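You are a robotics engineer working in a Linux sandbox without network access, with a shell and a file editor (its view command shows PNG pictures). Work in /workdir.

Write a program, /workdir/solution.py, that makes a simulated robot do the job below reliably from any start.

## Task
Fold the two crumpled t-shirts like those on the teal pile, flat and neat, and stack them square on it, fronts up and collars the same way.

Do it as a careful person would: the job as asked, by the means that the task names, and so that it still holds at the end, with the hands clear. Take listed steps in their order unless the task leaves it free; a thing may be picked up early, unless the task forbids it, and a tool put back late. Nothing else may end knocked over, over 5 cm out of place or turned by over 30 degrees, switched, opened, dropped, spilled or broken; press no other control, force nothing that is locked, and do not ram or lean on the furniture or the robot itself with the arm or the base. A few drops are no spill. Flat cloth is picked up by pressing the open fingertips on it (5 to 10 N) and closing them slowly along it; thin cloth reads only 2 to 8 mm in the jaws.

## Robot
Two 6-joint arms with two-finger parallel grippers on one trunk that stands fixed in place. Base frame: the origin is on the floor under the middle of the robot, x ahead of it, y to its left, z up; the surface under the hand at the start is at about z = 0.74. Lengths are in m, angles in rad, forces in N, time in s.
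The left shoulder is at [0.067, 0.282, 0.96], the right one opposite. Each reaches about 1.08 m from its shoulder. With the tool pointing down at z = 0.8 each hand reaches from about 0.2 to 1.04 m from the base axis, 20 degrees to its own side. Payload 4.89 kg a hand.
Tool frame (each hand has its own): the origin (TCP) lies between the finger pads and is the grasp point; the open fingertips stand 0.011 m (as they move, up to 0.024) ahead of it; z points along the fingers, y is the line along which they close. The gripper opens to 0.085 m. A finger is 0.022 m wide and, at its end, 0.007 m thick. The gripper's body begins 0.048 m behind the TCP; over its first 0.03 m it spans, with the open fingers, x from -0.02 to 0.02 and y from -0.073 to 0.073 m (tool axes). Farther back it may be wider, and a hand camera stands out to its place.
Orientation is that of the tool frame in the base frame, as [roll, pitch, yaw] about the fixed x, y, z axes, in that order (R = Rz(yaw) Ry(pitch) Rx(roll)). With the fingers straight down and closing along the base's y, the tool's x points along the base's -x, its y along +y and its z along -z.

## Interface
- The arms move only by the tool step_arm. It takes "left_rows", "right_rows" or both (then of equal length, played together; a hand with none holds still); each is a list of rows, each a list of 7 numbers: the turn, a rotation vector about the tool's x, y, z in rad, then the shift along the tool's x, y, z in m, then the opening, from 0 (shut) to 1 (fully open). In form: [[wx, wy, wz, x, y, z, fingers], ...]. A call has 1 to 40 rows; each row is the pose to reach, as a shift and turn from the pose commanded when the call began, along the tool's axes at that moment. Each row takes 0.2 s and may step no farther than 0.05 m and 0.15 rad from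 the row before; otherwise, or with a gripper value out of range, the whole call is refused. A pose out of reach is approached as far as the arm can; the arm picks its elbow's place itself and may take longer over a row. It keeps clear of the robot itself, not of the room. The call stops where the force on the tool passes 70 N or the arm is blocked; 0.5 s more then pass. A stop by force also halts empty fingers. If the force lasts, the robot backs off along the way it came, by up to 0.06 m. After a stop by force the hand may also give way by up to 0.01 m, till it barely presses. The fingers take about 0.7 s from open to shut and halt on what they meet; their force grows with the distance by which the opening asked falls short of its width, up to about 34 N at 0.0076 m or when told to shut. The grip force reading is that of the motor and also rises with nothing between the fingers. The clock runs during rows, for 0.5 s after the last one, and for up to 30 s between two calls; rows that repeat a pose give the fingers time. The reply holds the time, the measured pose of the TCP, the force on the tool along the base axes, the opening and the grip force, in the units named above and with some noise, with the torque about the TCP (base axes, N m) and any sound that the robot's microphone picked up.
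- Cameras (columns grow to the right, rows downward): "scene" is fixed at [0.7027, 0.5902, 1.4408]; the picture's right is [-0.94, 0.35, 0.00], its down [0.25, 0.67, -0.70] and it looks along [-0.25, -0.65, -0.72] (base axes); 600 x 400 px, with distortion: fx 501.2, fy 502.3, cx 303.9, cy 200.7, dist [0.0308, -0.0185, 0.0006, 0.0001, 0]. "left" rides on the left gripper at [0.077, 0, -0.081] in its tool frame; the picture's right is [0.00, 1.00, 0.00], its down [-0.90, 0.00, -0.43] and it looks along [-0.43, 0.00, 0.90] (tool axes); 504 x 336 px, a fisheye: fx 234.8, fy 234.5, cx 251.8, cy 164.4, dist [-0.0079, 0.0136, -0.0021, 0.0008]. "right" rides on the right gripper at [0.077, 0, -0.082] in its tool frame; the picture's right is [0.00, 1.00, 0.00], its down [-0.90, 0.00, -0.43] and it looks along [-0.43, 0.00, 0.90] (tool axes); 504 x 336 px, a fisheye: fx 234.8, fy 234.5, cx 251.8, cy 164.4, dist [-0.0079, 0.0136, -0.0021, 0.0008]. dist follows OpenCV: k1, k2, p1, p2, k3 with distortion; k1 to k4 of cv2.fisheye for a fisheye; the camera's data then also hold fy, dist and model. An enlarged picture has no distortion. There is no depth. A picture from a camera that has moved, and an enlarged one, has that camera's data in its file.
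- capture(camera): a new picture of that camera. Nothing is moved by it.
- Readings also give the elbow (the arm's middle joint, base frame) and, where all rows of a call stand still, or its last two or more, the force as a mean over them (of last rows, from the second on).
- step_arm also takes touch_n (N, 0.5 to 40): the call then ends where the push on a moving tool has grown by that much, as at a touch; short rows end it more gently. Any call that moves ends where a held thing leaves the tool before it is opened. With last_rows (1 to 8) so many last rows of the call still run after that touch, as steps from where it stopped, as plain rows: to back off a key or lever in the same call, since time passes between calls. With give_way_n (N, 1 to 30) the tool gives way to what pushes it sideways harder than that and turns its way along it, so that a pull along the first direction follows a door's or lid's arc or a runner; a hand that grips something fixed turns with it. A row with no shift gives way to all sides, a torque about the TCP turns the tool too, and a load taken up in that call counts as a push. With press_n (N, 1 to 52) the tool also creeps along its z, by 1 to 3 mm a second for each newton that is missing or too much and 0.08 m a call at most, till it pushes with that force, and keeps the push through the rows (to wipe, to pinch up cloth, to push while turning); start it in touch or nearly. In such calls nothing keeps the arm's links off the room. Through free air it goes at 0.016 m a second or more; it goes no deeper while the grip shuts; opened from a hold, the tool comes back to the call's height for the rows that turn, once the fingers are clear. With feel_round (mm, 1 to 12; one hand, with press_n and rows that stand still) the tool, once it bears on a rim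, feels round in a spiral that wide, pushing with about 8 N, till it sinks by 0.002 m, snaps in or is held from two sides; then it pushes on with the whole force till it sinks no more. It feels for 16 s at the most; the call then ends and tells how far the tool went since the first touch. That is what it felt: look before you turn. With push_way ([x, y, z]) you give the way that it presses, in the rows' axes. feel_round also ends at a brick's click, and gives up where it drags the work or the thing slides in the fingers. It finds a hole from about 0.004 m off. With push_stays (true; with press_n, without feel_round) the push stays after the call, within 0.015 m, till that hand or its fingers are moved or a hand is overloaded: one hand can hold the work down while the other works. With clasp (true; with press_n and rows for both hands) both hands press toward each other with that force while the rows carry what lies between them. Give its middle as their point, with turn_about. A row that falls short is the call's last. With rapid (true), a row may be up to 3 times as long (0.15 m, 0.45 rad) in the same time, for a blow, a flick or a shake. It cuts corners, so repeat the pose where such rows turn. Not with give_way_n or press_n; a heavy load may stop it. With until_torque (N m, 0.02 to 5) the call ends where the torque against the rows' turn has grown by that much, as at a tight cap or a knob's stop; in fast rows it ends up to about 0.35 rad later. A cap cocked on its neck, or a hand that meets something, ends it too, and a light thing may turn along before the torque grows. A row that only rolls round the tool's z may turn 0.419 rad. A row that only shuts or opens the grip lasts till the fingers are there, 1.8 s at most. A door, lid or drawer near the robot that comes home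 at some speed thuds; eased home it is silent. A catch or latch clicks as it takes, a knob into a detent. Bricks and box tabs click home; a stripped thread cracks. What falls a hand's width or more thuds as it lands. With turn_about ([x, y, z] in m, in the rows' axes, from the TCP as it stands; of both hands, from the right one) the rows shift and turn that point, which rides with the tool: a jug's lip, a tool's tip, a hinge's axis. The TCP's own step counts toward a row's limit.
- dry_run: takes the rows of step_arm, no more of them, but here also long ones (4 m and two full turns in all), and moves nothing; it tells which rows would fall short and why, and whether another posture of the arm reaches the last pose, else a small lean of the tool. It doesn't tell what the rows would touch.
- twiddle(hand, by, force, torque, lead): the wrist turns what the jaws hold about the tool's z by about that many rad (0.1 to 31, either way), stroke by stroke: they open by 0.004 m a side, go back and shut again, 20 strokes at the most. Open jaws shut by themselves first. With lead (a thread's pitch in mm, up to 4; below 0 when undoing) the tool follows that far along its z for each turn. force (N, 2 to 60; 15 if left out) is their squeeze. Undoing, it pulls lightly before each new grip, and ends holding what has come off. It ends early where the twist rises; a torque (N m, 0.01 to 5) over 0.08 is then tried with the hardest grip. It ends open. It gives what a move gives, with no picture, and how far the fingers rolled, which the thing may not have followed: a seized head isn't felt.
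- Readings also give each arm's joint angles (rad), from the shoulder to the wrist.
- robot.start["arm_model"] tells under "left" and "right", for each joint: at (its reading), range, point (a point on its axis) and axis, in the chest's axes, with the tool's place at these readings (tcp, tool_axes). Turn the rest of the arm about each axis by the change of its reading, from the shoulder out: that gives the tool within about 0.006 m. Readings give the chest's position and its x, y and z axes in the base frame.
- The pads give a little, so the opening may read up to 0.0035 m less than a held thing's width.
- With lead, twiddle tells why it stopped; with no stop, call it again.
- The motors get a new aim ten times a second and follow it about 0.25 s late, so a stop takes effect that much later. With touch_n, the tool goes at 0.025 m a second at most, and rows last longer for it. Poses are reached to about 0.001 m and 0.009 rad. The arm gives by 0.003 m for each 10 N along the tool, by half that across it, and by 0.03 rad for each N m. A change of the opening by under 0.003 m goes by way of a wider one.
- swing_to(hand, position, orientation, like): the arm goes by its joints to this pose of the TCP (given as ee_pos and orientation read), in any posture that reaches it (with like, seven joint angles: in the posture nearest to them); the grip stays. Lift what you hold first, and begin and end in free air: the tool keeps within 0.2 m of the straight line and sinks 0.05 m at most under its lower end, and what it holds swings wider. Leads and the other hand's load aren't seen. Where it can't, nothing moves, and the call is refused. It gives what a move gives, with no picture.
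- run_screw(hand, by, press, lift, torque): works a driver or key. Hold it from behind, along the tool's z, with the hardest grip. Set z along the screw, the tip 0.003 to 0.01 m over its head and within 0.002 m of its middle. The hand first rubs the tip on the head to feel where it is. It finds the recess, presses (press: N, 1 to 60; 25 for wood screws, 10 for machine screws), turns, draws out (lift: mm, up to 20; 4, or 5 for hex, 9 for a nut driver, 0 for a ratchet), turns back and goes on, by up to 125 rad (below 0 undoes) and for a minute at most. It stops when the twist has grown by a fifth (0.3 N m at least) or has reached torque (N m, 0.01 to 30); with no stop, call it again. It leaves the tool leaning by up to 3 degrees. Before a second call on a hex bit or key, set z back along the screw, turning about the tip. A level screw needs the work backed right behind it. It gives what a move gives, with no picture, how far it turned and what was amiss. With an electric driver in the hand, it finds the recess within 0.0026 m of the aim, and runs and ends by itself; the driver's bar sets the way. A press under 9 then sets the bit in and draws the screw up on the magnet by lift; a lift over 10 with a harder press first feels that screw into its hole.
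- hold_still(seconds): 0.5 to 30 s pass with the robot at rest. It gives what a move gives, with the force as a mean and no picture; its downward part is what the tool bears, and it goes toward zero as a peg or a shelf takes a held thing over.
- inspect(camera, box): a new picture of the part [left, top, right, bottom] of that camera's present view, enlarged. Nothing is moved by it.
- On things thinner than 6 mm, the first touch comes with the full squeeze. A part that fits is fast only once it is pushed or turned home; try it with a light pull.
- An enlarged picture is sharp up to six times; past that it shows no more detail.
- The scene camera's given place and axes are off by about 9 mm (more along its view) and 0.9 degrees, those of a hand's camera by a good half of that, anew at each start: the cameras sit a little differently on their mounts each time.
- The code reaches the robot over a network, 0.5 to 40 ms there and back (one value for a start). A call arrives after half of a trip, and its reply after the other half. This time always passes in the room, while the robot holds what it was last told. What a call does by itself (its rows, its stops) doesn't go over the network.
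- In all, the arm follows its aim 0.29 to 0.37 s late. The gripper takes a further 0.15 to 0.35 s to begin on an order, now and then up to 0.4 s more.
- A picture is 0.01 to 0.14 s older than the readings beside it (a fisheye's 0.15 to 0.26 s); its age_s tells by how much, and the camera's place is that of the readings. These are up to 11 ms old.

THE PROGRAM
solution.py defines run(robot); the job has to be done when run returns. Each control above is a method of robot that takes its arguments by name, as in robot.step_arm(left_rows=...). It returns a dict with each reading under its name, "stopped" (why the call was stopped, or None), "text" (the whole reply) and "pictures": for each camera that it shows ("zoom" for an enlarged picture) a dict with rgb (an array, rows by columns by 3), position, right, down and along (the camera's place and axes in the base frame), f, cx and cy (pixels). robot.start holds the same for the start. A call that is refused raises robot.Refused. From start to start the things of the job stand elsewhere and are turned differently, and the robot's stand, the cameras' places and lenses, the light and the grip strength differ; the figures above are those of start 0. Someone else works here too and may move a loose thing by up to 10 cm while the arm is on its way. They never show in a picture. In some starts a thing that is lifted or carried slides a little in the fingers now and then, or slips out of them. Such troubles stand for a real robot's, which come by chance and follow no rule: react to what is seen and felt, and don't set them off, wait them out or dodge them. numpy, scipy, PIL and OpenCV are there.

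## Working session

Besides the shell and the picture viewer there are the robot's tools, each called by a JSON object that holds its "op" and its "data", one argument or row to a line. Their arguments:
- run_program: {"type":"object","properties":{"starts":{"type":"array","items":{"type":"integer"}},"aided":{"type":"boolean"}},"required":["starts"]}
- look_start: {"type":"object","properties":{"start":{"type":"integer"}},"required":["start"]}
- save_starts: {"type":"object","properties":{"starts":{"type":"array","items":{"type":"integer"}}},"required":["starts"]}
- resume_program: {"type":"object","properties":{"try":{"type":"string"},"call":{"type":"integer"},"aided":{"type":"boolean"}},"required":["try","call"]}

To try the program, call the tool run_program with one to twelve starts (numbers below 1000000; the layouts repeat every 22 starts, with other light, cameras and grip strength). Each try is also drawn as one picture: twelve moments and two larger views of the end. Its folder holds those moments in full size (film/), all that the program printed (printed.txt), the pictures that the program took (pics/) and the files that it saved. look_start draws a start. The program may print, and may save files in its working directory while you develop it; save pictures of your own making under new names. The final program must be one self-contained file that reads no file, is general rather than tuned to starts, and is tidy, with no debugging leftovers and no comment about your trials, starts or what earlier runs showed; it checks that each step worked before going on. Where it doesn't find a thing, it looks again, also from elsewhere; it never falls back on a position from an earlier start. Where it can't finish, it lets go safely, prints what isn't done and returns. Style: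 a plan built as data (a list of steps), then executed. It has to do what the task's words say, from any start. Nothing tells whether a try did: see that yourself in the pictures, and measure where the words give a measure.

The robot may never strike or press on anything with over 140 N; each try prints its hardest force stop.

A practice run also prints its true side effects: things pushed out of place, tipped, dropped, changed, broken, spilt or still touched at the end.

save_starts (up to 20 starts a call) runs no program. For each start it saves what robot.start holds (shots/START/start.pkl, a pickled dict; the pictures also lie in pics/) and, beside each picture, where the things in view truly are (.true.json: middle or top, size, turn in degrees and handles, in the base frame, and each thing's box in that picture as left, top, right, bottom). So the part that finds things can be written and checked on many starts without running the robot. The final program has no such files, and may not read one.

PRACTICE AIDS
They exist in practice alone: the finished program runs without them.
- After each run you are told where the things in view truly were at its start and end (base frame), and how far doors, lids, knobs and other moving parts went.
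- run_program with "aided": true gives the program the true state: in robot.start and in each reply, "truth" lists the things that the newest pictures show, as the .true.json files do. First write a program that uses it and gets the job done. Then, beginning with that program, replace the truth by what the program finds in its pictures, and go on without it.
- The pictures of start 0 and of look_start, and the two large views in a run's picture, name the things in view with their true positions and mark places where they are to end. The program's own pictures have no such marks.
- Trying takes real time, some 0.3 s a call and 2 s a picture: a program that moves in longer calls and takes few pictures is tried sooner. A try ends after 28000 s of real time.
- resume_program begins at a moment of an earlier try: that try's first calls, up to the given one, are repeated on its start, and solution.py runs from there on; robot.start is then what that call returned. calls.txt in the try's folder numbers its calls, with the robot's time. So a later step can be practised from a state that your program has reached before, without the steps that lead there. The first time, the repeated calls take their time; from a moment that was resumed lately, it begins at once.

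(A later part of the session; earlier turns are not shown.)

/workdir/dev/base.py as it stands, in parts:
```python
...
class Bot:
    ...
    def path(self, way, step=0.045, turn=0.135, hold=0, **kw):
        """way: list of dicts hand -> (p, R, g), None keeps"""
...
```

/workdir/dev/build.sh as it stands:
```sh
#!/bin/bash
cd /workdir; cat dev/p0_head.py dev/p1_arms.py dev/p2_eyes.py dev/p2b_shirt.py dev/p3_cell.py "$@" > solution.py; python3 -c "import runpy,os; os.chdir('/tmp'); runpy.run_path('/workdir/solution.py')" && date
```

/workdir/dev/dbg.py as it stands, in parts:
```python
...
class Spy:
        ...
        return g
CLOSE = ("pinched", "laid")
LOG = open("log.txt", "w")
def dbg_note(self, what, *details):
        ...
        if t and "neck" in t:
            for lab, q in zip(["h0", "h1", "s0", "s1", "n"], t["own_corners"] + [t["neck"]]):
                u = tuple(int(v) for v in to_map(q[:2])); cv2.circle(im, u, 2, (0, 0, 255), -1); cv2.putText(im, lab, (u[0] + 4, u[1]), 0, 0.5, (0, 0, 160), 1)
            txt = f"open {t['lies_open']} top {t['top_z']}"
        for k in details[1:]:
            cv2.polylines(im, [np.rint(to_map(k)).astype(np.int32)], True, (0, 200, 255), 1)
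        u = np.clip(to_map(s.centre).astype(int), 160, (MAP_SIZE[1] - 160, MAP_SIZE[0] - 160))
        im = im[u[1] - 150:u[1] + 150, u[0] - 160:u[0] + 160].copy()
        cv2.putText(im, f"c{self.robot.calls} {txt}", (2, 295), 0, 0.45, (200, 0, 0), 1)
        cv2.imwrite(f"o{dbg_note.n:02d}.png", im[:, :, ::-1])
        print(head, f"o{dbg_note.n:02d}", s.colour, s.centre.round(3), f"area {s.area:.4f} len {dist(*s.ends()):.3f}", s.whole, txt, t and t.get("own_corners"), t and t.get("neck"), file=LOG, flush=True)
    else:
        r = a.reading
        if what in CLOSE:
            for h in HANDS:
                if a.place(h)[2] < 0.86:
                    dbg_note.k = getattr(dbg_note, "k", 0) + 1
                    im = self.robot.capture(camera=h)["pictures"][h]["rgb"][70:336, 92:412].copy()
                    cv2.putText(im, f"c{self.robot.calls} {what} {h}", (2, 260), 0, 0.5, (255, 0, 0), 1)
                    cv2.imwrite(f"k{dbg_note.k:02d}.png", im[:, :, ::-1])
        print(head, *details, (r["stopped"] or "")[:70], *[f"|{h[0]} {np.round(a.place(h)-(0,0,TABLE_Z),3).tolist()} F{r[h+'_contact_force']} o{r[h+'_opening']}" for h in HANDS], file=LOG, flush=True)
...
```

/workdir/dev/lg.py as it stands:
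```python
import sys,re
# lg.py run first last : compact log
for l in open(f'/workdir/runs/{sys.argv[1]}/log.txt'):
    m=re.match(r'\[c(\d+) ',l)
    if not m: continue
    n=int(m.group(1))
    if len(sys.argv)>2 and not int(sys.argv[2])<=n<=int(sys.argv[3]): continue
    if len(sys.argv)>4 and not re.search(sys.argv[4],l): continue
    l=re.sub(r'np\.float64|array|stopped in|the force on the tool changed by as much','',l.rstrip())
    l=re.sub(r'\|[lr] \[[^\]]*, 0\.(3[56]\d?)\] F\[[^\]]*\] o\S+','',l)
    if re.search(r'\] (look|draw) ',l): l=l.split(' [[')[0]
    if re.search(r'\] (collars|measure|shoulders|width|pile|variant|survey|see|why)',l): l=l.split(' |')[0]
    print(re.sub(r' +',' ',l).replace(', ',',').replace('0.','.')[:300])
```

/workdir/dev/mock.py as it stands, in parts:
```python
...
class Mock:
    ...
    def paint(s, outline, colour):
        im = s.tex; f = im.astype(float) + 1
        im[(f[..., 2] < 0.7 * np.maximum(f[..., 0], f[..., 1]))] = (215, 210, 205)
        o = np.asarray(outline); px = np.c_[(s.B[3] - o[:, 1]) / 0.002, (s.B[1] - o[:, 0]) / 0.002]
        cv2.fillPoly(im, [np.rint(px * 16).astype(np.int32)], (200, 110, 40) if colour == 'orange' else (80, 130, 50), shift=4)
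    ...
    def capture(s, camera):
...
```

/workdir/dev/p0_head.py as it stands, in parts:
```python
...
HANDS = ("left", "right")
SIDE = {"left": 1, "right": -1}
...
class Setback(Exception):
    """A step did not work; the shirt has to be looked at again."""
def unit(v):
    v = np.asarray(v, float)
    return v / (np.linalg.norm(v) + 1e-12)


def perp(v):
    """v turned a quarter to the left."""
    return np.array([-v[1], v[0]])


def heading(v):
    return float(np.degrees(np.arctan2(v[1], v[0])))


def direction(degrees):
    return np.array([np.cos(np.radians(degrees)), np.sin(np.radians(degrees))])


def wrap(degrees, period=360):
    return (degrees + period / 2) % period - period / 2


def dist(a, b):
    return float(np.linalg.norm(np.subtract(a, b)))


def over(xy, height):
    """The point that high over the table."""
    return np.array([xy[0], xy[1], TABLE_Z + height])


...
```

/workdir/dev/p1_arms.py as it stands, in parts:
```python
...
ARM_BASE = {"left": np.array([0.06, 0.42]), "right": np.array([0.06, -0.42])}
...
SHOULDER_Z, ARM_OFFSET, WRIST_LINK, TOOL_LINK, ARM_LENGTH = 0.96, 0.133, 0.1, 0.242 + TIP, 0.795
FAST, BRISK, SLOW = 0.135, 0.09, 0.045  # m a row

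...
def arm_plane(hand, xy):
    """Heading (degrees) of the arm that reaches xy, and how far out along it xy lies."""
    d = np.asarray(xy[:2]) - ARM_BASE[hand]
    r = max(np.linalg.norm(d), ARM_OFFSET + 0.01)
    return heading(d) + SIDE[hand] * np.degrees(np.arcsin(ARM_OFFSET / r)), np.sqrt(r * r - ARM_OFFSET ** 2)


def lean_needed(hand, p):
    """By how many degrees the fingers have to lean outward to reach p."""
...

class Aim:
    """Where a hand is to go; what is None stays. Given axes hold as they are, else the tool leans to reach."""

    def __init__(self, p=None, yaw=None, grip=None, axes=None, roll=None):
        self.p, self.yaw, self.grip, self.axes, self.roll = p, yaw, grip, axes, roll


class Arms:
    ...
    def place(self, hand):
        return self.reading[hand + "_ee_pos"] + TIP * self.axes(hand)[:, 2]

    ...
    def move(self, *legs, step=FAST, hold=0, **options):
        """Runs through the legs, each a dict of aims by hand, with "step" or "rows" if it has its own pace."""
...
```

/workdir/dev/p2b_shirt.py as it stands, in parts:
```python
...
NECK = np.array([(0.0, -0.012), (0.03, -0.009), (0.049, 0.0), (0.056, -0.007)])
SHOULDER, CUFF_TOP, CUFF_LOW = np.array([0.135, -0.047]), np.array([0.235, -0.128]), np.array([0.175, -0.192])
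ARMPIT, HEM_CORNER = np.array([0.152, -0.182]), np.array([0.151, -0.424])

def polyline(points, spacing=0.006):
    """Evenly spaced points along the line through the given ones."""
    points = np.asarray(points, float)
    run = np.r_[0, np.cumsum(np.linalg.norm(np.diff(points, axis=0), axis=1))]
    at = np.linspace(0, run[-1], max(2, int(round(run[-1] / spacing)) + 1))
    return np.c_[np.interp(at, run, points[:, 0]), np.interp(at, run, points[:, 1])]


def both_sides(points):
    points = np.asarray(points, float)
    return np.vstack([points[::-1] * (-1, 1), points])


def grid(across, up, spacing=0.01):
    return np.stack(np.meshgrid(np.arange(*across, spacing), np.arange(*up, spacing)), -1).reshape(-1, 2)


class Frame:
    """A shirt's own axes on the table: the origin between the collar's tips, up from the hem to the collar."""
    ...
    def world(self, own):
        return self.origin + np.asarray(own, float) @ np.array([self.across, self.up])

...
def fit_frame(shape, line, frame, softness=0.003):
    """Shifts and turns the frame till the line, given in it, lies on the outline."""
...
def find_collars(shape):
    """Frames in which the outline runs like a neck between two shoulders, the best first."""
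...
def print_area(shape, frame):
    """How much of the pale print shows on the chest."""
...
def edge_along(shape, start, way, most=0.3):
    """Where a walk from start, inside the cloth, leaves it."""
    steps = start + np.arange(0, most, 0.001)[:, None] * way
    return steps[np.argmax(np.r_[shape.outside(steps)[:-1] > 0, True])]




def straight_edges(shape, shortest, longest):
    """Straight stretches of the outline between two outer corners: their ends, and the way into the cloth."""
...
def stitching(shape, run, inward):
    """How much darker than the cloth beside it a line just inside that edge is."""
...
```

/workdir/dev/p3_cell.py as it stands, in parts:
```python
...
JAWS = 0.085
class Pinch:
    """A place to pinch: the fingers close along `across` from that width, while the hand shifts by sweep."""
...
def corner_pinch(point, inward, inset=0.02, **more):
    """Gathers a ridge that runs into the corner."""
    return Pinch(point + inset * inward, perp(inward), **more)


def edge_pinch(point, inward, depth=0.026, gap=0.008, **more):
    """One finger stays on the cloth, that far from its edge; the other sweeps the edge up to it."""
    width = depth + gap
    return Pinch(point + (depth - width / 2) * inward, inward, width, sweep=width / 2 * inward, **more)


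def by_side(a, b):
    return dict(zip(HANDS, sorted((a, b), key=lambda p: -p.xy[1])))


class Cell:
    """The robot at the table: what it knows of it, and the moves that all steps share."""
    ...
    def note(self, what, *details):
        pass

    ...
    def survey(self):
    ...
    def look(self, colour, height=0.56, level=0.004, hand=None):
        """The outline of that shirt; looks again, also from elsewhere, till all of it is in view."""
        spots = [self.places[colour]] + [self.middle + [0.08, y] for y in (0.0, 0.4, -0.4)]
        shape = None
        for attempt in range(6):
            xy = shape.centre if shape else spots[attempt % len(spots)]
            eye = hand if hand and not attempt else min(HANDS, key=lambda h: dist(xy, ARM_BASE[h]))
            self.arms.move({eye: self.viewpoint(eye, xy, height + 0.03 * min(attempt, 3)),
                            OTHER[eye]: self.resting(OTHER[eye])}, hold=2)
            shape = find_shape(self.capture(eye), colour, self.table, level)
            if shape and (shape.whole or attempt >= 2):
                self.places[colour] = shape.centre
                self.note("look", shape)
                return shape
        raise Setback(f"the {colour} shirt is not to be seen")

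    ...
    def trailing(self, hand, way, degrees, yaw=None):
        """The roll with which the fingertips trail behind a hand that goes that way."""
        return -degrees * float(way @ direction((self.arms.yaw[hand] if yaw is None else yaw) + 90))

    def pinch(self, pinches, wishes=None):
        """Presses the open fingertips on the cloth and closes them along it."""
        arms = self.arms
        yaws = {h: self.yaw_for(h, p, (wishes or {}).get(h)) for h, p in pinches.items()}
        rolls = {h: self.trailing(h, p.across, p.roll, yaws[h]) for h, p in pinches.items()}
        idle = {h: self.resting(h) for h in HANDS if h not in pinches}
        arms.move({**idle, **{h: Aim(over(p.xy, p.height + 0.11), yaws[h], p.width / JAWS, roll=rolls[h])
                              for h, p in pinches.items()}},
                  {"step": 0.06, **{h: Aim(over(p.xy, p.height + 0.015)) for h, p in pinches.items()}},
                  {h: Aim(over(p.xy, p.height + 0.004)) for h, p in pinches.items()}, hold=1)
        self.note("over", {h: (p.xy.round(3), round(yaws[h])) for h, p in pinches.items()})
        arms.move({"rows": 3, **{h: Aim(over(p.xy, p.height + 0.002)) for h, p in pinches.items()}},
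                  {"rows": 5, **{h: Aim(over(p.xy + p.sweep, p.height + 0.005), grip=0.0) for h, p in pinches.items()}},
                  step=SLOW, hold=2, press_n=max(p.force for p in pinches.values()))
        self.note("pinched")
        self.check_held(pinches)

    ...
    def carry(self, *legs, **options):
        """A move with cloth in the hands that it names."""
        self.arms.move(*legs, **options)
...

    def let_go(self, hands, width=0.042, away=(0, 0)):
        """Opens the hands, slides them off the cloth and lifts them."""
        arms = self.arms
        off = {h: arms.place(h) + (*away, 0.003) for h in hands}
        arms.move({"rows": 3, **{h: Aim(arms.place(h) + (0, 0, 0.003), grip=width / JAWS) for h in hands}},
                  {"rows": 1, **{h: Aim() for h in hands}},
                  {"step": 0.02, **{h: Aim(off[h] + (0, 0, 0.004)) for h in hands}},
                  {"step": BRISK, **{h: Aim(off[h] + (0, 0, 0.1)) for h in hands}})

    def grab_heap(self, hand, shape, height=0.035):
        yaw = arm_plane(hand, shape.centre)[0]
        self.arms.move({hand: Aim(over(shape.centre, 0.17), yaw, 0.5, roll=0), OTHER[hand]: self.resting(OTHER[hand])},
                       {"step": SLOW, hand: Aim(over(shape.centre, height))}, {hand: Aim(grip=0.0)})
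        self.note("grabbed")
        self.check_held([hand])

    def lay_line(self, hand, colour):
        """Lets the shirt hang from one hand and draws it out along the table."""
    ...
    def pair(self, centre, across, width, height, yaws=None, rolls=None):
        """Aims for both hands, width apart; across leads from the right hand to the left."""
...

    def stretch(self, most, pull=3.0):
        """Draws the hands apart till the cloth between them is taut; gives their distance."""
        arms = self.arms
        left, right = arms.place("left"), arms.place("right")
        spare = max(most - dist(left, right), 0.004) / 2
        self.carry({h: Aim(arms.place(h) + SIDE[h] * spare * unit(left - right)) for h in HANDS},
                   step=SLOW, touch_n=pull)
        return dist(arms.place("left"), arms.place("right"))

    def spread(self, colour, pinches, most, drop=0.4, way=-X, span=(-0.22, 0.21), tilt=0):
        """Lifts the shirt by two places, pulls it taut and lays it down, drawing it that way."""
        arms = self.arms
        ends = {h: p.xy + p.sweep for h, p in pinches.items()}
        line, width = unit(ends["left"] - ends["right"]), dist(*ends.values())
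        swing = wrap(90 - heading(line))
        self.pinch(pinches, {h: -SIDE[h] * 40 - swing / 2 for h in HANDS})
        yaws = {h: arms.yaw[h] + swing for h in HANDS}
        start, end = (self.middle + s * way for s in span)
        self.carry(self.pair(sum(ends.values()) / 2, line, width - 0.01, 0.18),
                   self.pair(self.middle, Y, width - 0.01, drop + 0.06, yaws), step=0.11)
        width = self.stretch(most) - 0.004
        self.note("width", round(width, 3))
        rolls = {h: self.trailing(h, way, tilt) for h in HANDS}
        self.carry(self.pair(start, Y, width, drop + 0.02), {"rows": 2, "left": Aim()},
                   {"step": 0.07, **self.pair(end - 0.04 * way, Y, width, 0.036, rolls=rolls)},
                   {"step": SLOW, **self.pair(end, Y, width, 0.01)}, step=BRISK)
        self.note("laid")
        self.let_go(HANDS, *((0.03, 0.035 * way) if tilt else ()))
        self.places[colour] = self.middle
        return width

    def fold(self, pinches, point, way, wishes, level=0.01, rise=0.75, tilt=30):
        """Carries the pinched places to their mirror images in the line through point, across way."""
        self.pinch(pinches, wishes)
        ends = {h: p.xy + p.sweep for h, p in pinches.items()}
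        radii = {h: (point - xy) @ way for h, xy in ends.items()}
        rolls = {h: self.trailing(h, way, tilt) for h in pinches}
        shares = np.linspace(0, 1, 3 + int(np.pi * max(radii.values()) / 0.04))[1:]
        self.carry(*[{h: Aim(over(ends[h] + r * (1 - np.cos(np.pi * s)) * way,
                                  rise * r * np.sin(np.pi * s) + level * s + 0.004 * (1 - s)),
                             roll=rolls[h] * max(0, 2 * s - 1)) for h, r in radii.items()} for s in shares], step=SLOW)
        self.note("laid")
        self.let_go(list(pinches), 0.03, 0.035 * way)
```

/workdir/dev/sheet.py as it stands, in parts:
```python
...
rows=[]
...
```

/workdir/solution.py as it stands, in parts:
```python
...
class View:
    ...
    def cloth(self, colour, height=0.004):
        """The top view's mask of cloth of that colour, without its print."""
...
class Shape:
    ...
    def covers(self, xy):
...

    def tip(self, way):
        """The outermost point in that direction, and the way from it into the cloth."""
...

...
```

```bash
cd /workdir; python3 - <<'E'
p='dev/p1_arms.py'; s=open(p).read()
s=s.replace('''class Aim:''','''def clearance(places):
    """The gap, seen from above, between the middle lines of the two arms with their hands at these places."""
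    lines = []
    for hand, xy in places.items():
        way = direction(arm_plane(hand, xy)[0])
        wrist = xy[:2] - WRIST_LINK * way
        lines.append(polyline([xy[:2], wrist, wrist + SIDE[hand] * ARM_OFFSET * perp(way), ARM_BASE[hand]], 0.02))
    return np.linalg.norm(lines[0][:, None] - lines[1], axis=2).min()


def workable(places, lean=MOST_LEAN):
    """Whether the hands get down to these places on the table."""
    return all(lean_needed(h, over(xy, 0)) <= lean for h, xy in places.items()) and \\
        (len(places) < 2 or clearance(places) > 0.118)


def handiest(xy):
    return min(HANDS, key=lambda h: dist(xy, ARM_BASE[h]))


class Aim:''').replace('FAST, BRISK, SLOW =','MOST_LEAN = 42  # degrees; with more the wrist comes near the table\nFAST, BRISK, SLOW =')
open(p,'w').write(s)

p='dev/p2b_shirt.py'; s=open(p).read()
i=s.index('def polyline'); j=s.index('def both_sides'); poly=s[i:j]; s=s[:i]+s[j:]
s+='''

def find_hem(shape):
    """The frame that a hem in the outline gives, and its two corners; None without one."""
    edges = straight_edges(shape, 0.27, 0.33)
    if not edges:
        return None
    run, inward = max(edges, key=lambda edge: stitching(shape, *edge)[0])
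    return Frame((run[0] + run[-1]) / 2 - HEM_CORNER[1] * inward, inward), (run[0], run[-1])


def body_line(left=HEM_CORNER[0], right=HEM_CORNER[0]):
    """The hem and the sides below the sleeves, that far from the middle."""
    hem = HEM_CORNER[1]
    return np.vstack([polyline([(left, -0.22), (left, hem + 0.02)]), polyline([(-right, -0.22), (-right, hem + 0.02)]),
                      polyline([(left - 0.02, hem), (0.02 - right, hem)])])


def sleeve_cover(shape, frame, side):
    """How much of that sleeve's place is covered."""
    corners = np.array([SHOULDER, CUFF_TOP, CUFF_LOW, ARMPIT], np.float32)
    inside = [p for p in grid((0.15, 0.24), (-0.2, -0.04), 0.005) if cv2.pointPolygonTest(corners, p.tolist(), False) > 0]
    return float(shape.covers(frame.world(np.array(inside) * (side, 1))).mean())
'''
open(p,'w').write(s)
p='dev/p0_head.py'; s=open(p).read(); open(p,'w').write(s+poly)

p='dev/p3_cell.py'; s=open(p).read()
s=s.replace('''    return Pinch(point + inset * inward, perp(inward), **more)''','''    return Pinch(point + inset * inward - 0.005 * perp(inward), perp(inward), sweep=0.01 * perp(inward), **more)''')
s=s.replace('''        arms = self.arms
        yaws = {h: self.yaw_for''','''        arms = self.arms
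        if not workable({h: p.xy for h, p in pinches.items()}):
            raise Setback("a place to pinch is out of reach")
        yaws = {h: self.yaw_for''')
s=s.replace("eye = hand if hand and not attempt else min(HANDS, key=lambda h: dist(xy, ARM_BASE[h]))","eye = hand if hand and not attempt else handiest(xy)")
i=s.index('    def let_go'); j=s.index('    def grab_heap')
s=s[:i]+'''    def let_go(self, hands, width=0.042, away=(0, 0)):
        """Opens the hands and lifts them off the cloth, aslant toward away."""
        arms = self.arms
        away = np.r_[away, 0.0]
        arms.move({"rows": 2, **{h: Aim(arms.place(h) + (0, 0, 0.004), grip=width / JAWS) for h in hands}},
                  {"rows": 2, **{h: Aim() for h in hands}},
                  {"rows": 2, **{h: Aim(arms.place(h) + away + (0, 0, 0.025)) for h in hands}},
                  {"step": BRISK, **{h: Aim(arms.place(h) + 1.5 * away + (0, 0, 0.11)) for h in hands}})

'''+s[j:]
s=s.replace('def stretch(self, most, pull=3.0)','def stretch(self, most, pull=2.2)')
i=s.index('    def spread'); j=s.index('    def fold')
s=s[:i]+'''    def hang(self, pinches, most, drop):
        """Lifts the shirt by two places and pulls it taut over the middle; gives the hands' distance."""
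        ends = {h: p.xy + p.sweep for h, p in pinches.items()}
        line, width = unit(ends["left"] - ends["right"]), dist(*ends.values())
        swing = wrap(90 - heading(line))
        self.pinch(pinches, {h: -SIDE[h] * 40 - swing / 2 for h in HANDS})
        yaws = {h: self.arms.yaw[h] + swing for h in HANDS}
        self.carry(self.pair(sum(ends.values()) / 2, line, width - 0.01, 0.18),
                   self.pair(self.middle, Y, width - 0.01, drop + 0.06, yaws), step=0.11)
        width = self.stretch(most) - 0.006
        self.note("width", round(width, 3))
        return width

    def spread(self, colour, pinches, most, drop=0.4, way=-X, span=(-0.22, 0.19), tilt=0):
        """Hangs the shirt from both hands and lays it down, drawing it that way."""
        width = self.hang(pinches, most, drop)
        start, end = (self.middle + s * way for s in span)
        rolls = {h: self.trailing(h, way, tilt) for h in HANDS}
        self.carry(self.pair(start, Y, width, drop + 0.02), {"rows": 2, "left": Aim()},
                   {"step": 0.07, **self.pair(end - 0.04 * way, Y, width, 0.036, rolls=rolls)},
                   {"step": SLOW, **self.pair(end, Y, width, 0.012)}, step=BRISK)
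        self.let_go(HANDS, *((0.03, 0.03 * way) if tilt else ()))
        self.places[colour] = self.middle
        return width

'''+s[j:]
s=s.replace("self.let_go(list(pinches), 0.03, 0.035 * way)","self.let_go(list(pinches), 0.024, 0.02 * way)")
open(p,'w').write(s)
p='dev/dbg.py'; s=open(p).read()
s=s.replace('CLOSE = ("pinched", "laid")','CLOSE = ()').replace('''        if what in CLOSE:''','''        if what == "scene":
            dbg_note.k = getattr(dbg_note, "k", 0) + 1
            im = self.robot.capture(camera="scene")["pictures"]["scene"]["rgb"].copy()
            cv2.putText(im, f"c{self.robot.calls} {details}", (2, 390), 0, 0.6, (255, 0, 0), 2)
            cv2.imwrite(f"k{dbg_note.k:02d}.png", im[:, :, ::-1])
        if what in CLOSE:''').replace('''f"c{self.robot.calls} {txt}"''','''f"c{self.robot.calls} {getattr(self, 'tag', '')} {txt}"''')
open(p,'w').write(s)
E
cat > dev/e6.py <<'E'
def lay_way(pinches, body, face_up):
    """The way to draw so that the shirt lands on its front; body leads from the held edge into the cloth."""
    body_near = perp(unit(pinches["left"].xy - pinches["right"].xy)) @ body > 0
    return -X if body_near == face_up else X

def hem_hold(c, colour, s, f, corners):
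    along = unit(corners[1] - corners[0])
    ps = by_side(*[edge_pinch(edge_along(s, q + k * 0.024 * along + 0.03 * f.up, -f.up), f.up) for q, k in zip(corners, (1, -1))])
    way = lay_way(ps, f.up, print_area(s, f) > 0.0003)
    c.spread(colour, ps, 0.3, 0.42, way, (-0.2, 0.2), 30)

def shoulder_hold(c, colour, s, f, u=0.135, mode=""):
    ps = []
    for k in (1, -1):
        p = edge_along(s, f.world((k * u, -0.12)), f.up)
        ps.append(edge_pinch(p, -f.up, 0.028))
    ps = by_side(*ps)
    way = lay_way(ps, -f.up, print_area(s, f) > 0.0004)
    drop = 0.42 + f.own(ps["left"].xy)[1] + 0.03
    width = c.hang(ps, 2 * u + 0.05, drop)
    c.note("scene", u, mode)
    start, end = c.middle - 0.19 * way, c.middle + (drop - 0.21) * way
    if mode == "drag": start, end = start + (0.11 if way[0] > 0 else 0.08) * way, end + (0.11 if way[0] > 0 else 0.08) * way
    rolls = {h: c.trailing(h, way, 30) for h in HANDS}
    P = lambda back, height, w=0, **kw: c.pair(end - back * way, Y, width - w, height, **kw)
    top = [c.pair(start, Y, width, drop + 0.03), {"rows": 2, "left": Aim()}]
    if mode == "inward":
        legs = top + [{"step": 0.07, **P(0.13, 0.13, rolls=rolls)}, {"step": 0.03, **P(0.03, 0.03, 0.09)}, {"step": 0.02, **P(0, 0.012)}]
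    elif mode == "fling":
        legs = top + [{"step": 0.135, **P(0.02, 0.03, rolls=rolls)}, P(0, 0.012)]
    elif mode == "low":
        legs = top + [{"step": 0.07, **P(0.25, 0.1, rolls=rolls)}, {"step": 0.07, **P(0.14, 0.03)}, {"step": 0.05, **P(-0.03, 0.012)}]
    elif mode == "shake":
        legs = [{"step": 0.1, **c.pair(c.middle + k * 0.05 * X, Y, width, drop + 0.06), "rows": r} for k in (1, -1, 1, -1) for r in (1, 1)] + top + [{"step": 0.07, **P(0.04, 0.036, rolls=rolls)}, {"step": SLOW, **P(0, 0.012)}]
    else:
        legs = top + [{"step": 0.07, **P(0.04, 0.036, rolls=rolls)}, {"step": SLOW, **P(0, 0.012)}]
    c.carry(*legs, step=BRISK)
    c.let_go(HANDS, 0.03, 0.03 * way); c.places[colour] = c.middle

def hem_drag(c, colour, s, f, corners, by=0.15):
    along = unit(corners[1] - corners[0])
    ps = by_side(*[edge_pinch(edge_along(s, q + k * 0.03 * along + 0.03 * f.up, -f.up), f.up) for q, k in zip(corners, (1, -1))])
    c.pinch(ps, {h: -SIDE[h] * 90 for h in HANDS})
    c.carry({h: Aim(over(p.xy + p.sweep - by * f.up, 0.012), roll=c.trailing(h, -f.up, 30)) for h, p in ps.items()}, step=SLOW)
    c.let_go(HANDS, 0.03, -0.03 * f.up)

def sleeve_lift(c, colour, s, f, inward):
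    own = f.own(s.outline); ps = []
    for k in (1, -1):
        p = s.outline[np.argmax(np.where(own[:, 1] > -0.2, own @ unit([k, 0.45]), -9))]
        ps.append(edge_pinch(p, unit(-k * f.across - 0.6 * f.up), 0.026))
    ps = by_side(*ps); c.pinch(ps, {h: -SIDE[h] * 40 for h in HANDS})
    ends = {h: p.xy + p.sweep for h, p in ps.items()}; line = unit(ends["left"] - ends["right"]); w = dist(*ends.values()); mid = sum(ends.values()) / 2
    c.carry(c.pair(mid - 0.02 * f.up, line, w - 0.03, 0.085), {"rows": 2, "left": Aim()}, step=SLOW); c.note("scene", "lift")
    c.carry(c.pair(mid - 0.02 * f.up, line, w - 0.01, 0.055), c.pair(mid - 0.01 * f.up, line, w - inward, 0.02), c.pair(mid, line, w + 0.01, 0.012), step=0.025)
    c.let_go(HANDS, 0.03)

def single(c, colour, s, point, inset=0.022):
    hand = handiest(point)
    c.pinch({hand: corner_pinch(point, s.inward(point), inset)}); c.lay_line(hand, colour)
    return c.middle + SIDE[hand] * 0.23 * Y

def run(robot):
    c = Cell(Spy(robot)); arms = c.arms
    key = int(round(robot.start["left_ee_pos"][0] * 1e4))
    colour, trials = VARIANT.get(min(VARIANT, key=lambda k: abs(k - key))); trials = list(trials)
    c.survey()
    other = "green" if colour == "orange" else "orange"
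    h = "left" if other == "orange" else "right"
    park = np.array([c.table.near + 0.3, c.table.left - 0.14]) if h == "left" else c.places["teal"] + [0.33, -0.1]
    s = c.look(other, level=0.03)
    c.grab_heap(h, s, 0.025)
    c.carry({h: Aim(over(s.centre, 0.28))}, {h: Aim(over(park, 0.28))}, {h: Aim(over(park, 0.06))}, step=0.11)
    c.let_go([h], 0.07)
    held, lines, inset, follow = None, 0, 0.022, None
    while True:
        s = c.look(colour)
        collar = (find_collars(s) or [None])[0] if s.area > 0.06 else None
        hem = find_hem(s) if s.area > 0.06 else None
        f = hem and fit_frame(s, body_line(), hem[0])
        c.note("see", collar and round(collar.misfit, 4), hem and (round(f.misfit, 4), [round(sleeve_cover(s, f, k), 2) for k in (1, -1)]))
        if arms.reading["time"] > 200 or not (trials or follow): break
        try:
            if follow and hem:
                c.tag, job, follow = follow, follow, None
                hem_drag(c, colour, s, *hem) if job == "hemdrag" else sleeve_lift(c, colour, s, f, 0.09 if job == "lift" else 0.0)
            elif collar and collar.misfit < (0.0047 if s.area < 0.11 else 0.007):
                u, mode, follow = trials.pop(0); c.tag = f"{u}{mode}"
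                shoulder_hold(c, colour, s, collar, u, mode); held = None
            elif hem:
                c.tag = "hem"; hem_hold(c, colour, s, *hem); held = None
            elif held is not None and lines >= 2 and dist(*s.ends()) > 0.42:
                c.tag = "ends"; held = None
                c.spread(colour, by_side(*[corner_pinch(*s.tip(k * Y), inset) for k in (1, -1)]), 0.54, 0.36)
            else:
                c.tag = "line"; lines += 1
                if held is not None and lines % 4:
                    point = s.tip(unit(s.centre - held))[0]
                elif s.area > 0.045:
                    point = max((s.tip(w)[0] for w in (X, -X)), key=lambda p: abs(p[0] - s.centre[0]))
                else:
                    point = s.outline[np.argmax(np.linalg.norm(s.outline - s.centre, axis=1))]
                held = None
                held = single(c, colour, s, point, inset)
            inset = 0.022
        except Setback as why:
            c.note("setback", why); inset += 0.008
            if max(arms.place(h)[2] for h in HANDS if arms.grip[h] < 0.01 or 1) > 0: c.let_go([h for h in HANDS if arms.grip[h] < 0.01] or ["left"])
A, B, C, F, L, S = (0.135, "", None), (0.16, "", None), (0.135, "inward", None), (0.14, "fling", None), (0.135, "low", None), (0.14, "shake", None)
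D, E, E0 = (0.185, "drag", "hemdrag"), (0.135, "", "lift"), (0.14, "fling", "lift0")
VARIANT = {5401: ("orange", [E, D, C, F, L]), 5513: ("orange", [B, C, E0, D, L]), 5985: ("green", [S, B, D, E, C]),
           5004: ("green", [F, D, L, E]), 5887: ("green", [C, E, B, L, F]), 5296: ("orange", [L, E0, B, S, C])}
E
dev/build.sh dev/dbg.py dev/e6.py
cat > /tmp/h.py <<'E'
import sys,os,glob; sys.path.insert(0,'/workdir/dev')
from mock import Mock
os.chdir('/tmp/mock'); [os.remove(f) for f in glob.glob('*')]
exec(open('/workdir/solution.py').read())
m=Mock(int(sys.argv[1])); col='orange' if sys.argv[1]=='0' else 'green'
half=np.array([*NECK,SHOULDER,CUFF_TOP,CUFF_LOW,ARMPIT,HEM_CORNER])
o=Cell.lay_line; n=[0]
def ll(c,*a):
    o(c,*a); n[0]+=1
    if n[0]==2: m.paint(Frame(c.middle+0.2*direction(float(sys.argv[2])),direction(float(sys.argv[2]))).world(both_sides(half if len(sys.argv)<4 else half[4:])),col)
Cell.lay_line=ll
run(m)
E
for a in "0 10" "3 185" "18 0" "13 180 T"; do python3 /tmp/h.py $a 2>&1 | tail -4; grep -E "see|setback|scene" /tmp/mock/log.txt | cut -d'|' -f1 | tail -6; done
```

```text
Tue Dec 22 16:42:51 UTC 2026
[c72 99s/12] scene 0.135 inward  
[c77 107s/12] see 0.0025 (0.0008, [1.0, 0.98])  
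[c81 114s/13] scene 0.14 fling  
[c86 120s/13] see 0.0025 (0.0008, [1.0, 0.98])  
[c90 127s/13] scene 0.135 low  
[c95 135s/14] see 0.0026 (0.0008, [1.0, 0.99])  
[c73 104s/11] scene 0.135   
[c78 111s/12] see 0.0027 (0.0016, [0.86, 0.89])  
[c81 117s/12] scene lift  
[c86 122s/12] see 0.0026 (0.0017, [0.88, 0.87])  
[c90 129s/12] scene 0.135 inward  
[c95 137s/13] see 0.0027 (0.0016, [0.86, 0.89])  
[c66 93s/10] scene 0.16   
[c71 100s/10] see 0.0024 (0.0013, [0.87, 0.89])  
[c75 107s/10] scene 0.135 low  
[c80 115s/11] see 0.0026 (0.0013, [0.87, 0.89])  
[c84 122s/11] scene 0.14 fling  
[c89 128s/11] see 0.0024 (0.0013, [0.87, 0.89])  
[c82 130s/13] see 0.0083 (0.0018, [0.99, 0.97])  
[c90 145s/14] see 0.0083 (0.0018, [0.99, 0.97])  
[c98 159s/14] see 0.0083 (0.0018, [0.99, 0.97])  
[c106 174s/15] see 0.0083 (0.0018, [0.99, 0.97])  
[c114 188s/16] see 0.0083 (0.0018, [0.99, 0.97])  
[c122 203s/16] see 0.0083 (0.0018, [0.99, 0.97])  
```

{"op": "run_program", "data": {
  "starts": [0,1,2,3,13,18],
  "aided": true
}}

```text
start 0: the program ran to its end; ended at 191 s after 103 calls; force stops 0; side effects: none; picture: runs/008_start0/film.png
truly, at the start (base frame, m): orange t-shirt middle [0.715, 0.226, 0.774], its own corners (two of the hem, then the upper outer ends) [[0.632, 0.208, 0.742], [0.702, 0.229, 0.741], [0.765, 0.129, 0.741], [0.65, 0.287, 0.741]], the middle of its top edge [0.794, 0.212, 0.745], 19% lying open; green t-shirt middle [0.68, -0.065, 0.779], its own corners (two of the hem, then the upper outer ends) [[0.685, -0.111, 0.741], [0.655, -0.068, 0.742], [0.67, 0.021, 0.749], [0.743, -0.103, 0.741]], the middle of its top edge [0.659, -0.042, 0.813], 17% lying open; folded class t-shirt middle [0.48, -0.34, 0.771], turned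 -89.0 degrees; folded class t-shirt middle [0.49, -0.336, 0.75], turned -91.0 degrees
truly, at the end (base frame, m): orange t-shirt middle [0.619, 0.075, 0.744], its own corners (two of the hem, then the upper outer ends) [[0.402, -0.103, 0.745], [0.39, 0.206, 0.753], [0.714, 0.312, 0.749], [0.717, -0.138, 0.747]], the middle of its top edge [0.784, 0.083, 0.741], 93% lying open; green t-shirt middle [0.848, -0.444, 0.773], its own corners (two of the hem, then the upper outer ends) [[0.864, -0.417, 0.741], [0.848, -0.392, 0.742], [0.831, -0.435, 0.762], [0.923, -0.481, 0.75]], the middle of its top edge [0.777, -0.41, 0.766], 17% lying open; folded class t-shirt middle [0.48, -0.34, 0.771], turned -89.0 degrees; folded class t-shirt middle [0.49, -0.336, 0.75], turned -91.0 degrees

start 1: the program ran to its end; ended at 197 s after 105 calls; force stops 0; side effects: none; picture: runs/008_start1/film.png
truly, at the start (base frame, m): orange t-shirt middle [0.619, 0.195, 0.774], its own corners (two of the hem, then the upper outer ends) [[0.538, 0.22, 0.742], [0.609, 0.203, 0.741], [0.615, 0.085, 0.741], [0.592, 0.279, 0.741]], the middle of its top edge [0.681, 0.144, 0.745], 18% lying open; green t-shirt middle [0.647, -0.168, 0.778], its own corners (two of the hem, then the upper outer ends) [[0.635, -0.214, 0.741], [0.622, -0.162, 0.742], [0.667, -0.085, 0.749], [0.693, -0.226, 0.741]], the middle of its top edge [0.635, -0.139, 0.813], 17% lying open; folded class t-shirt middle [0.48, -0.44, 0.771], turned -89.0 degrees; folded class t-shirt middle [0.49, -0.436, 0.75], turned -91.0 degrees
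truly, at the end (base frame, m): orange t-shirt middle [0.491, 0.004, 0.744], its own corners (two of the hem, then the upper outer ends) [[0.716, 0.155, 0.742], [0.715, -0.155, 0.753], [0.381, -0.23, 0.75], [0.387, 0.246, 0.75]], the middle of its top edge [0.325, 0.011, 0.742], 93% lying open; green t-shirt middle [0.853, -0.546, 0.77], its own corners (two of the hem, then the upper outer ends) [[0.866, -0.496, 0.741], [0.879, -0.477, 0.742], [0.83, -0.554, 0.758], [0.925, -0.595, 0.741]], the middle of its top edge [0.798, -0.511, 0.77], 17% lying open; folded class t-shirt middle [0.48, -0.44, 0.771], turned -89.0 degrees; folded class t-shirt middle [0.49, -0.436, 0.75], turned -91.0 degrees

start 2: the program ran to its end; ended at 202 s after 101 calls; force stops 0; side effects: none; picture: runs/008_start2/film.png
truly, at the start (base frame, m): orange t-shirt middle [0.689, 0.056, 0.774], its own corners (two of the hem, then the upper outer ends) [[0.612, 0.022, 0.742], [0.677, 0.056, 0.741], [0.758, -0.029, 0.741], [0.614, 0.103, 0.741]], the middle of its top edge [0.77, 0.058, 0.745], 18% lying open; green t-shirt middle [0.742, -0.196, 0.778], its own corners (two of the hem, then the upper outer ends) [[0.739, -0.242, 0.741], [0.717, -0.194, 0.742], [0.746, -0.11, 0.749], [0.798, -0.244, 0.741]], the middle of its top edge [0.725, -0.17, 0.813], 17% lying open; folded class t-shirt middle [0.53, -0.49, 0.771], turned -89.0 degrees; folded class t-shirt middle [0.54, -0.486, 0.75], turned -91.0 degrees
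truly, at the end (base frame, m): orange t-shirt middle [0.655, -0.015, 0.747], its own corners (two of the hem, then the upper outer ends) [[0.435, -0.171, 0.742], [0.441, 0.135, 0.751], [0.754, 0.201, 0.747], [0.703, -0.181, 0.763]], the middle of its top edge [0.817, -0.031, 0.742], 86% lying open; green t-shirt middle [0.904, -0.599, 0.773], its own corners (two of the hem, then the upper outer ends) [[0.918, -0.595, 0.741], [0.932, -0.556, 0.742], [0.881, -0.558, 0.747], [0.988, -0.638, 0.75]], the middle of its top edge [0.843, -0.572, 0.786], 18% lying open; folded class t-shirt middle [0.53, -0.49, 0.771], turned -89.0 degrees; folded class t-shirt middle [0.54, -0.486, 0.75], turned -91.0 degrees

start 3: the program ran to its end; ended at 187 s after 99 calls; force stops 0; side effects: none; picture: runs/008_start3/film.png
truly, at the start (base frame, m): orange t-shirt middle [0.516, 0.194, 0.774], its own corners (two of the hem, then the upper outer ends) [[0.437, 0.164, 0.742], [0.504, 0.195, 0.741], [0.58, 0.105, 0.741], [0.444, 0.245, 0.741]], the middle of its top edge [0.597, 0.191, 0.745], 18% lying open; green t-shirt middle [0.59, -0.167, 0.778], its own corners (two of the hem, then the upper outer ends) [[0.583, -0.213, 0.741], [0.565, -0.162, 0.742], [0.603, -0.081, 0.749], [0.641, -0.22, 0.741]], the middle of its top edge [0.576, -0.139, 0.813], 16% lying open; folded class t-shirt middle [0.38, -0.44, 0.771], turned -89.0 degrees; folded class t-shirt middle [0.39, -0.436, 0.75], turned -91.0 degrees
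truly, at the end (base frame, m): orange t-shirt middle [0.491, 0.631, 0.767], its own corners (two of the hem, then the upper outer ends) [[0.484, 0.608, 0.746], [0.484, 0.636, 0.749], [0.589, 0.573, 0.741], [0.423, 0.621, 0.741]], the middle of its top edge [0.481, 0.669, 0.743], 21% lying open; green t-shirt middle [0.529, 0.012, 0.744], its own corners (two of the hem, then the upper outer ends) [[0.309, -0.129, 0.75], [0.304, 0.164, 0.745], [0.626, 0.239, 0.753], [0.616, -0.206, 0.755]], the middle of its top edge [0.694, 0.015, 0.742], 92% lying open; folded class t-shirt middle [0.38, -0.44, 0.771], turned -89.0 degrees; folded class t-shirt middle [0.39, -0.436, 0.75], turned -91.0 degrees

start 13: the program ran to its end; ended at 217 s after 104 calls; force stops 0; side effects: none; picture: runs/008_start13/film.png
truly, at the start (base frame, m): orange t-shirt middle [0.78, 0.391, 0.774], its own corners (two of the hem, then the upper outer ends) [[0.706, 0.349, 0.742], [0.767, 0.39, 0.741], [0.857, 0.313, 0.741], [0.7, 0.43, 0.741]], the middle of its top edge [0.86, 0.402, 0.745], 19% lying open; green t-shirt middle [0.805, 0.034, 0.779], its own corners (two of the hem, then the upper outer ends) [[0.817, -0.011, 0.741], [0.78, 0.028, 0.742], [0.782, 0.117, 0.749], [0.873, 0.005, 0.741]], the middle of its top edge [0.78, 0.053, 0.813], 17% lying open; folded class t-shirt middle [0.58, -0.24, 0.771], turned -89.0 degrees; folded class t-shirt middle [0.59, -0.236, 0.75], turned -91.0 degrees
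truly, at the end (base frame, m): orange t-shirt middle [0.68, 0.835, 0.77], its own corners (two of the hem, then the upper outer ends) [[0.681, 0.809, 0.742], [0.669, 0.838, 0.752], [0.725, 0.896, 0.741], [0.624, 0.82, 0.741]], the middle of its top edge [0.657, 0.869, 0.742], 17% lying open; green t-shirt middle [0.605, 0.211, 0.746], its own corners (two of the hem, then the upper outer ends) [[0.871, 0.212, 0.742], [0.725, 0.02, 0.752], [0.499, 0.092, 0.741], [0.664, 0.438, 0.741]], the middle of its top edge [0.449, 0.326, 0.742], 80% lying open; folded class t-shirt middle [0.58, -0.24, 0.771], turned -89.0 degrees; folded class t-shirt middle [0.59, -0.236, 0.75], turned -91.0 degrees

start 18: the program ran to its end; ended at 207 s after 101 calls; force stops 0; side effects: none; picture: runs/008_start18/film.png
truly, at the start (base frame, m): orange t-shirt middle [0.862, 0.294, 0.774], its own corners (two of the hem, then the upper outer ends) [[0.779, 0.311, 0.742], [0.852, 0.301, 0.741], [0.869, 0.185, 0.741], [0.828, 0.376, 0.741]], the middle of its top edge [0.93, 0.249, 0.745], 18% lying open; green t-shirt middle [0.897, -0.099, 0.778], its own corners (two of the hem, then the upper outer ends) [[0.893, -0.145, 0.741], [0.871, -0.096, 0.742], [0.904, -0.013, 0.749], [0.951, -0.148, 0.741]], the middle of its top edge [0.88, -0.072, 0.813], 17% lying open; folded class t-shirt middle [0.68, -0.34, 0.771], turned -89.0 degrees; folded class t-shirt middle [0.69, -0.336, 0.75], turned -91.0 degrees
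truly, at the end (base frame, m): orange t-shirt middle [0.787, 0.732, 0.769], its own corners (two of the hem, then the upper outer ends) [[0.719, 0.685, 0.741], [0.774, 0.705, 0.741], [0.87, 0.666, 0.741], [0.715, 0.764, 0.741]], the middle of its top edge [0.813, 0.774, 0.742], 21% lying open; green t-shirt middle [0.772, 0.096, 0.744], its own corners (two of the hem, then the upper outer ends) [[0.548, -0.067, 0.75], [0.548, 0.248, 0.746], [0.864, 0.232, 0.741], [0.861, -0.104, 0.741]], the middle of its top edge [0.972, 0.105, 0.742], 94% lying open; folded class t-shirt middle [0.68, -0.34, 0.771], turned -89.0 degrees; folded class t-shirt middle [0.69, -0.336, 0.75], turned -91.0 degrees
```

```bash
cd /workdir; python3 dev/sheet.py 008 0.62 2 99; for s in 0 1 2 3 13 18; do echo == $s; python3 dev/lg.py 008_start$s 0 999 'see|setback|width|blocked' | cut -c1-100 | paste -sd' ' ; done
```

```text
(1980, 1302)
== 0
[c22 32s/196] see None None  [c28 46s/325] see None None  [c34 61s/436] see None None  [c38 71s/512] width .524 row 1 (right hand): the force on the tool changed by as muc [c42 79s/559] see .0019 None  [c46 88s/646] width .306 row 1 (right hand): the force on the tool changed by as muc [c51 97s/697] see .0029 (.0025,[.94,.9])  [c59 110s/764] see .0018 (.0028,[.96,.9])  [c63 120s/823] width .388 row 1 (left hand):  [c70 130s/881] see .0036 (.0022,[.68,.43])  [c78 142s/950] see .0014 (.0025,[.92,.95])  [c82 152s/1006] width .286 row 1 (left hand):  [c87 161s/1059] see .0018 (.0025,[.92,.62])  [c91 172s/1155] width .301 row 1 (left hand):  [c98 181s/1275] see .0062 (.0028,[.94,.7])  [c100 187s/1346] setback no cloth in the left hand |l [.609,.296,-.0] F[1.2,1.9,7.7] o.0 |r [.771,.0 [c103 192s/1393] see .0074 (.0034,[.91,.7]) 
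== 1
[c22 33s/223] see None None  [c28 47s/375] see None None  [c34 62s/478] see None None  [c38 71s/548] width .492 row 2 (left hand):  [c42 78s/613] see .0015 None  [c46 87s/686] width .344 row 1 (left hand):  [c51 95s/729] see .0023 (.0023,[.95,.9])  [c55 106s/785] width .287 row 1 (left hand):  [c60 116s/834] see .0016 (.003,[.83,.94])  [c64 126s/906] width .299 row 1 (left hand):  [c69 133s/956] see .0016 (.0037,[.95,.86])  [c77 145s/1021] see .0019 (.0042,[.95,.98])  [c81 155s/1074] width .409 row 1 (left hand):  [c88 165s/1119] see .0105 (.0049,[.89,.88])  [c96 178s/1312] see .0018 (.006,[.81,.98])  [c100 188s/1507] width .29 row 1 (left hand):  [c105 197s/1649] see .0056 (.0044,[.88,.94]) 
== 2
[c22 33s/215] see None None  [c28 48s/379] see None None  [c34 63s/527] see None None  [c40 77s/652] see .0103 None  [c44 87s/727] width .49 row 2 (right hand): the force on the tool changed by as muc [c48 95s/775] see .0025 None  [c52 105s/840] width .284 row 1 (right hand): the force on the tool changed by as muc [c57 114s/906] see .0025 (.0027,[.94,.8])  [c61 124s/970] width .299 row 1 (left hand):  [c66 134s/1024] see .0023 (.0043,[.92,.7])  [c74 147s/1089] see .0028 (.0038,[.94,.84])  [c78 156s/1218] width .34 row 1 (left hand):  [c83 164s/1350] see .0018 (.005,[.95,.82])  [c87 173s/1530] width .296 row 1 (left hand):  [c92 184s/1807] see .0017 (.0047,[.94,.6])  [c96 193s/2028] width .288 row 1 (left hand):  [c101 202s/2208] see .0066 (.0048,[.72,.67]) 
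== 3
[c22 34s/245] see None None  [c28 48s/415] see None None  [c34 63s/532] see None None  [c38 73s/640] width .436 row 2 (left hand):  [c42 81s/703] see .0027 None  [c46 91s/766] width .305 row 1 (right hand): the force on the tool changed by as muc [c51 101s/819] see .0066 (.0041,[.9,.94])  [c53 107s/852] setback no cloth in the left hand |l [.487,.233,-.0] F[1.3,3.0,7.5] o.0001 |r [.644,- [c56 111s/871] see .0068 (.0044,[.81,.96])  [c58 118s/905] setback no cloth in the left hand |l [.492,.257,-.0] F[-1.7,-.4,5.7] o.0 |r [.64,-.08 [c61 122s/924] see .0073 (.0042,[.84,.97])  [c69 134s/986] see .0066 (.0027,[.9,.91])  [c73 144s/1045] width .295 row 1 (left hand):  [c80 154s/1092] see .0064 (.0025,[.9,.17])  [c88 167s/1321] see .0051 (.0024,[.94,.69])  [c92 177s/1496] width .293 row 1 (right hand): the force on the tool changed by as muc [c99 187s/1649] see .0047 (.0042,[.87,.94]) 
== 13
[c22 34s/215] see None None  [c28 49s/353] see None None  [c34 63s/446] see None None  [c38 74s/532] width .456 row 2 (right hand): the force on the tool changed by as muc [c42 82s/603] see .0087 None  [c48 97s/712] see None None  [c52 108s/789] width .486 row 2 (right hand): the force on the tool changed by as muc [c56 116s/848] see .0138 None  [c62 130s/951] see None None  [c66 141s/1040] width .468 row 2 (right hand): the force on the tool changed by as muc [c70 149s/1092] see .0026 None  [c74 160s/1332] width .299 row 1 (left hand):  [c79 168s/1494] see .0047 None  [c81 174s/1568] setback no cloth in the left hand |l [.565,.384,-.0] F[-.3,-.9,4.3] o.0 |r [.515,.01 [c84 178s/1625] see .0037 None  [c88 189s/1981] width .286 row 1 (left hand):  [c95 199s/2207] see .0049 (.0022,[.66,.48])  [c99 208s/2338] width .312  [c104 216s/2439] see .0065 None 
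== 18
[c22 32s/196] see None None  [c28 48s/361] see None None  [c34 63s/470] see None None  [c38 73s/587] width .434 row 2 (left hand):  [c42 81s/661] see .0028 None  [c46 93s/755] width .295 row 1 (left hand):  [c51 101s/800] see .0049 (.0057,[.0,.0])  [c55 111s/860] width .28 row 1 (left hand):  [c59 120s/911] see .0032 (.0046,[.44,.61])  [c63 130s/969] width .3 row 1 (right hand): the force on the tool changed by as muc [c68 137s/1009] see .0061 (.0025,[.34,.0])  [c76 151s/1100] see .0053 (.0026,[.32,.0])  [c80 161s/1282] width .284 row 1 (right hand): the force on the tool changed by as muc [c84 169s/1394] see .0026 (.0047,[.68,.51])  [c88 179s/1547] width .35 row 1 (left hand):  [c93 186s/1708] see .0091 (.0063,[.22,.1])  [c97 197s/1941] width .268 row 1 (left hand):  [c101 207s/2098] see .0014 (.0068,[.62,.66]) 
```

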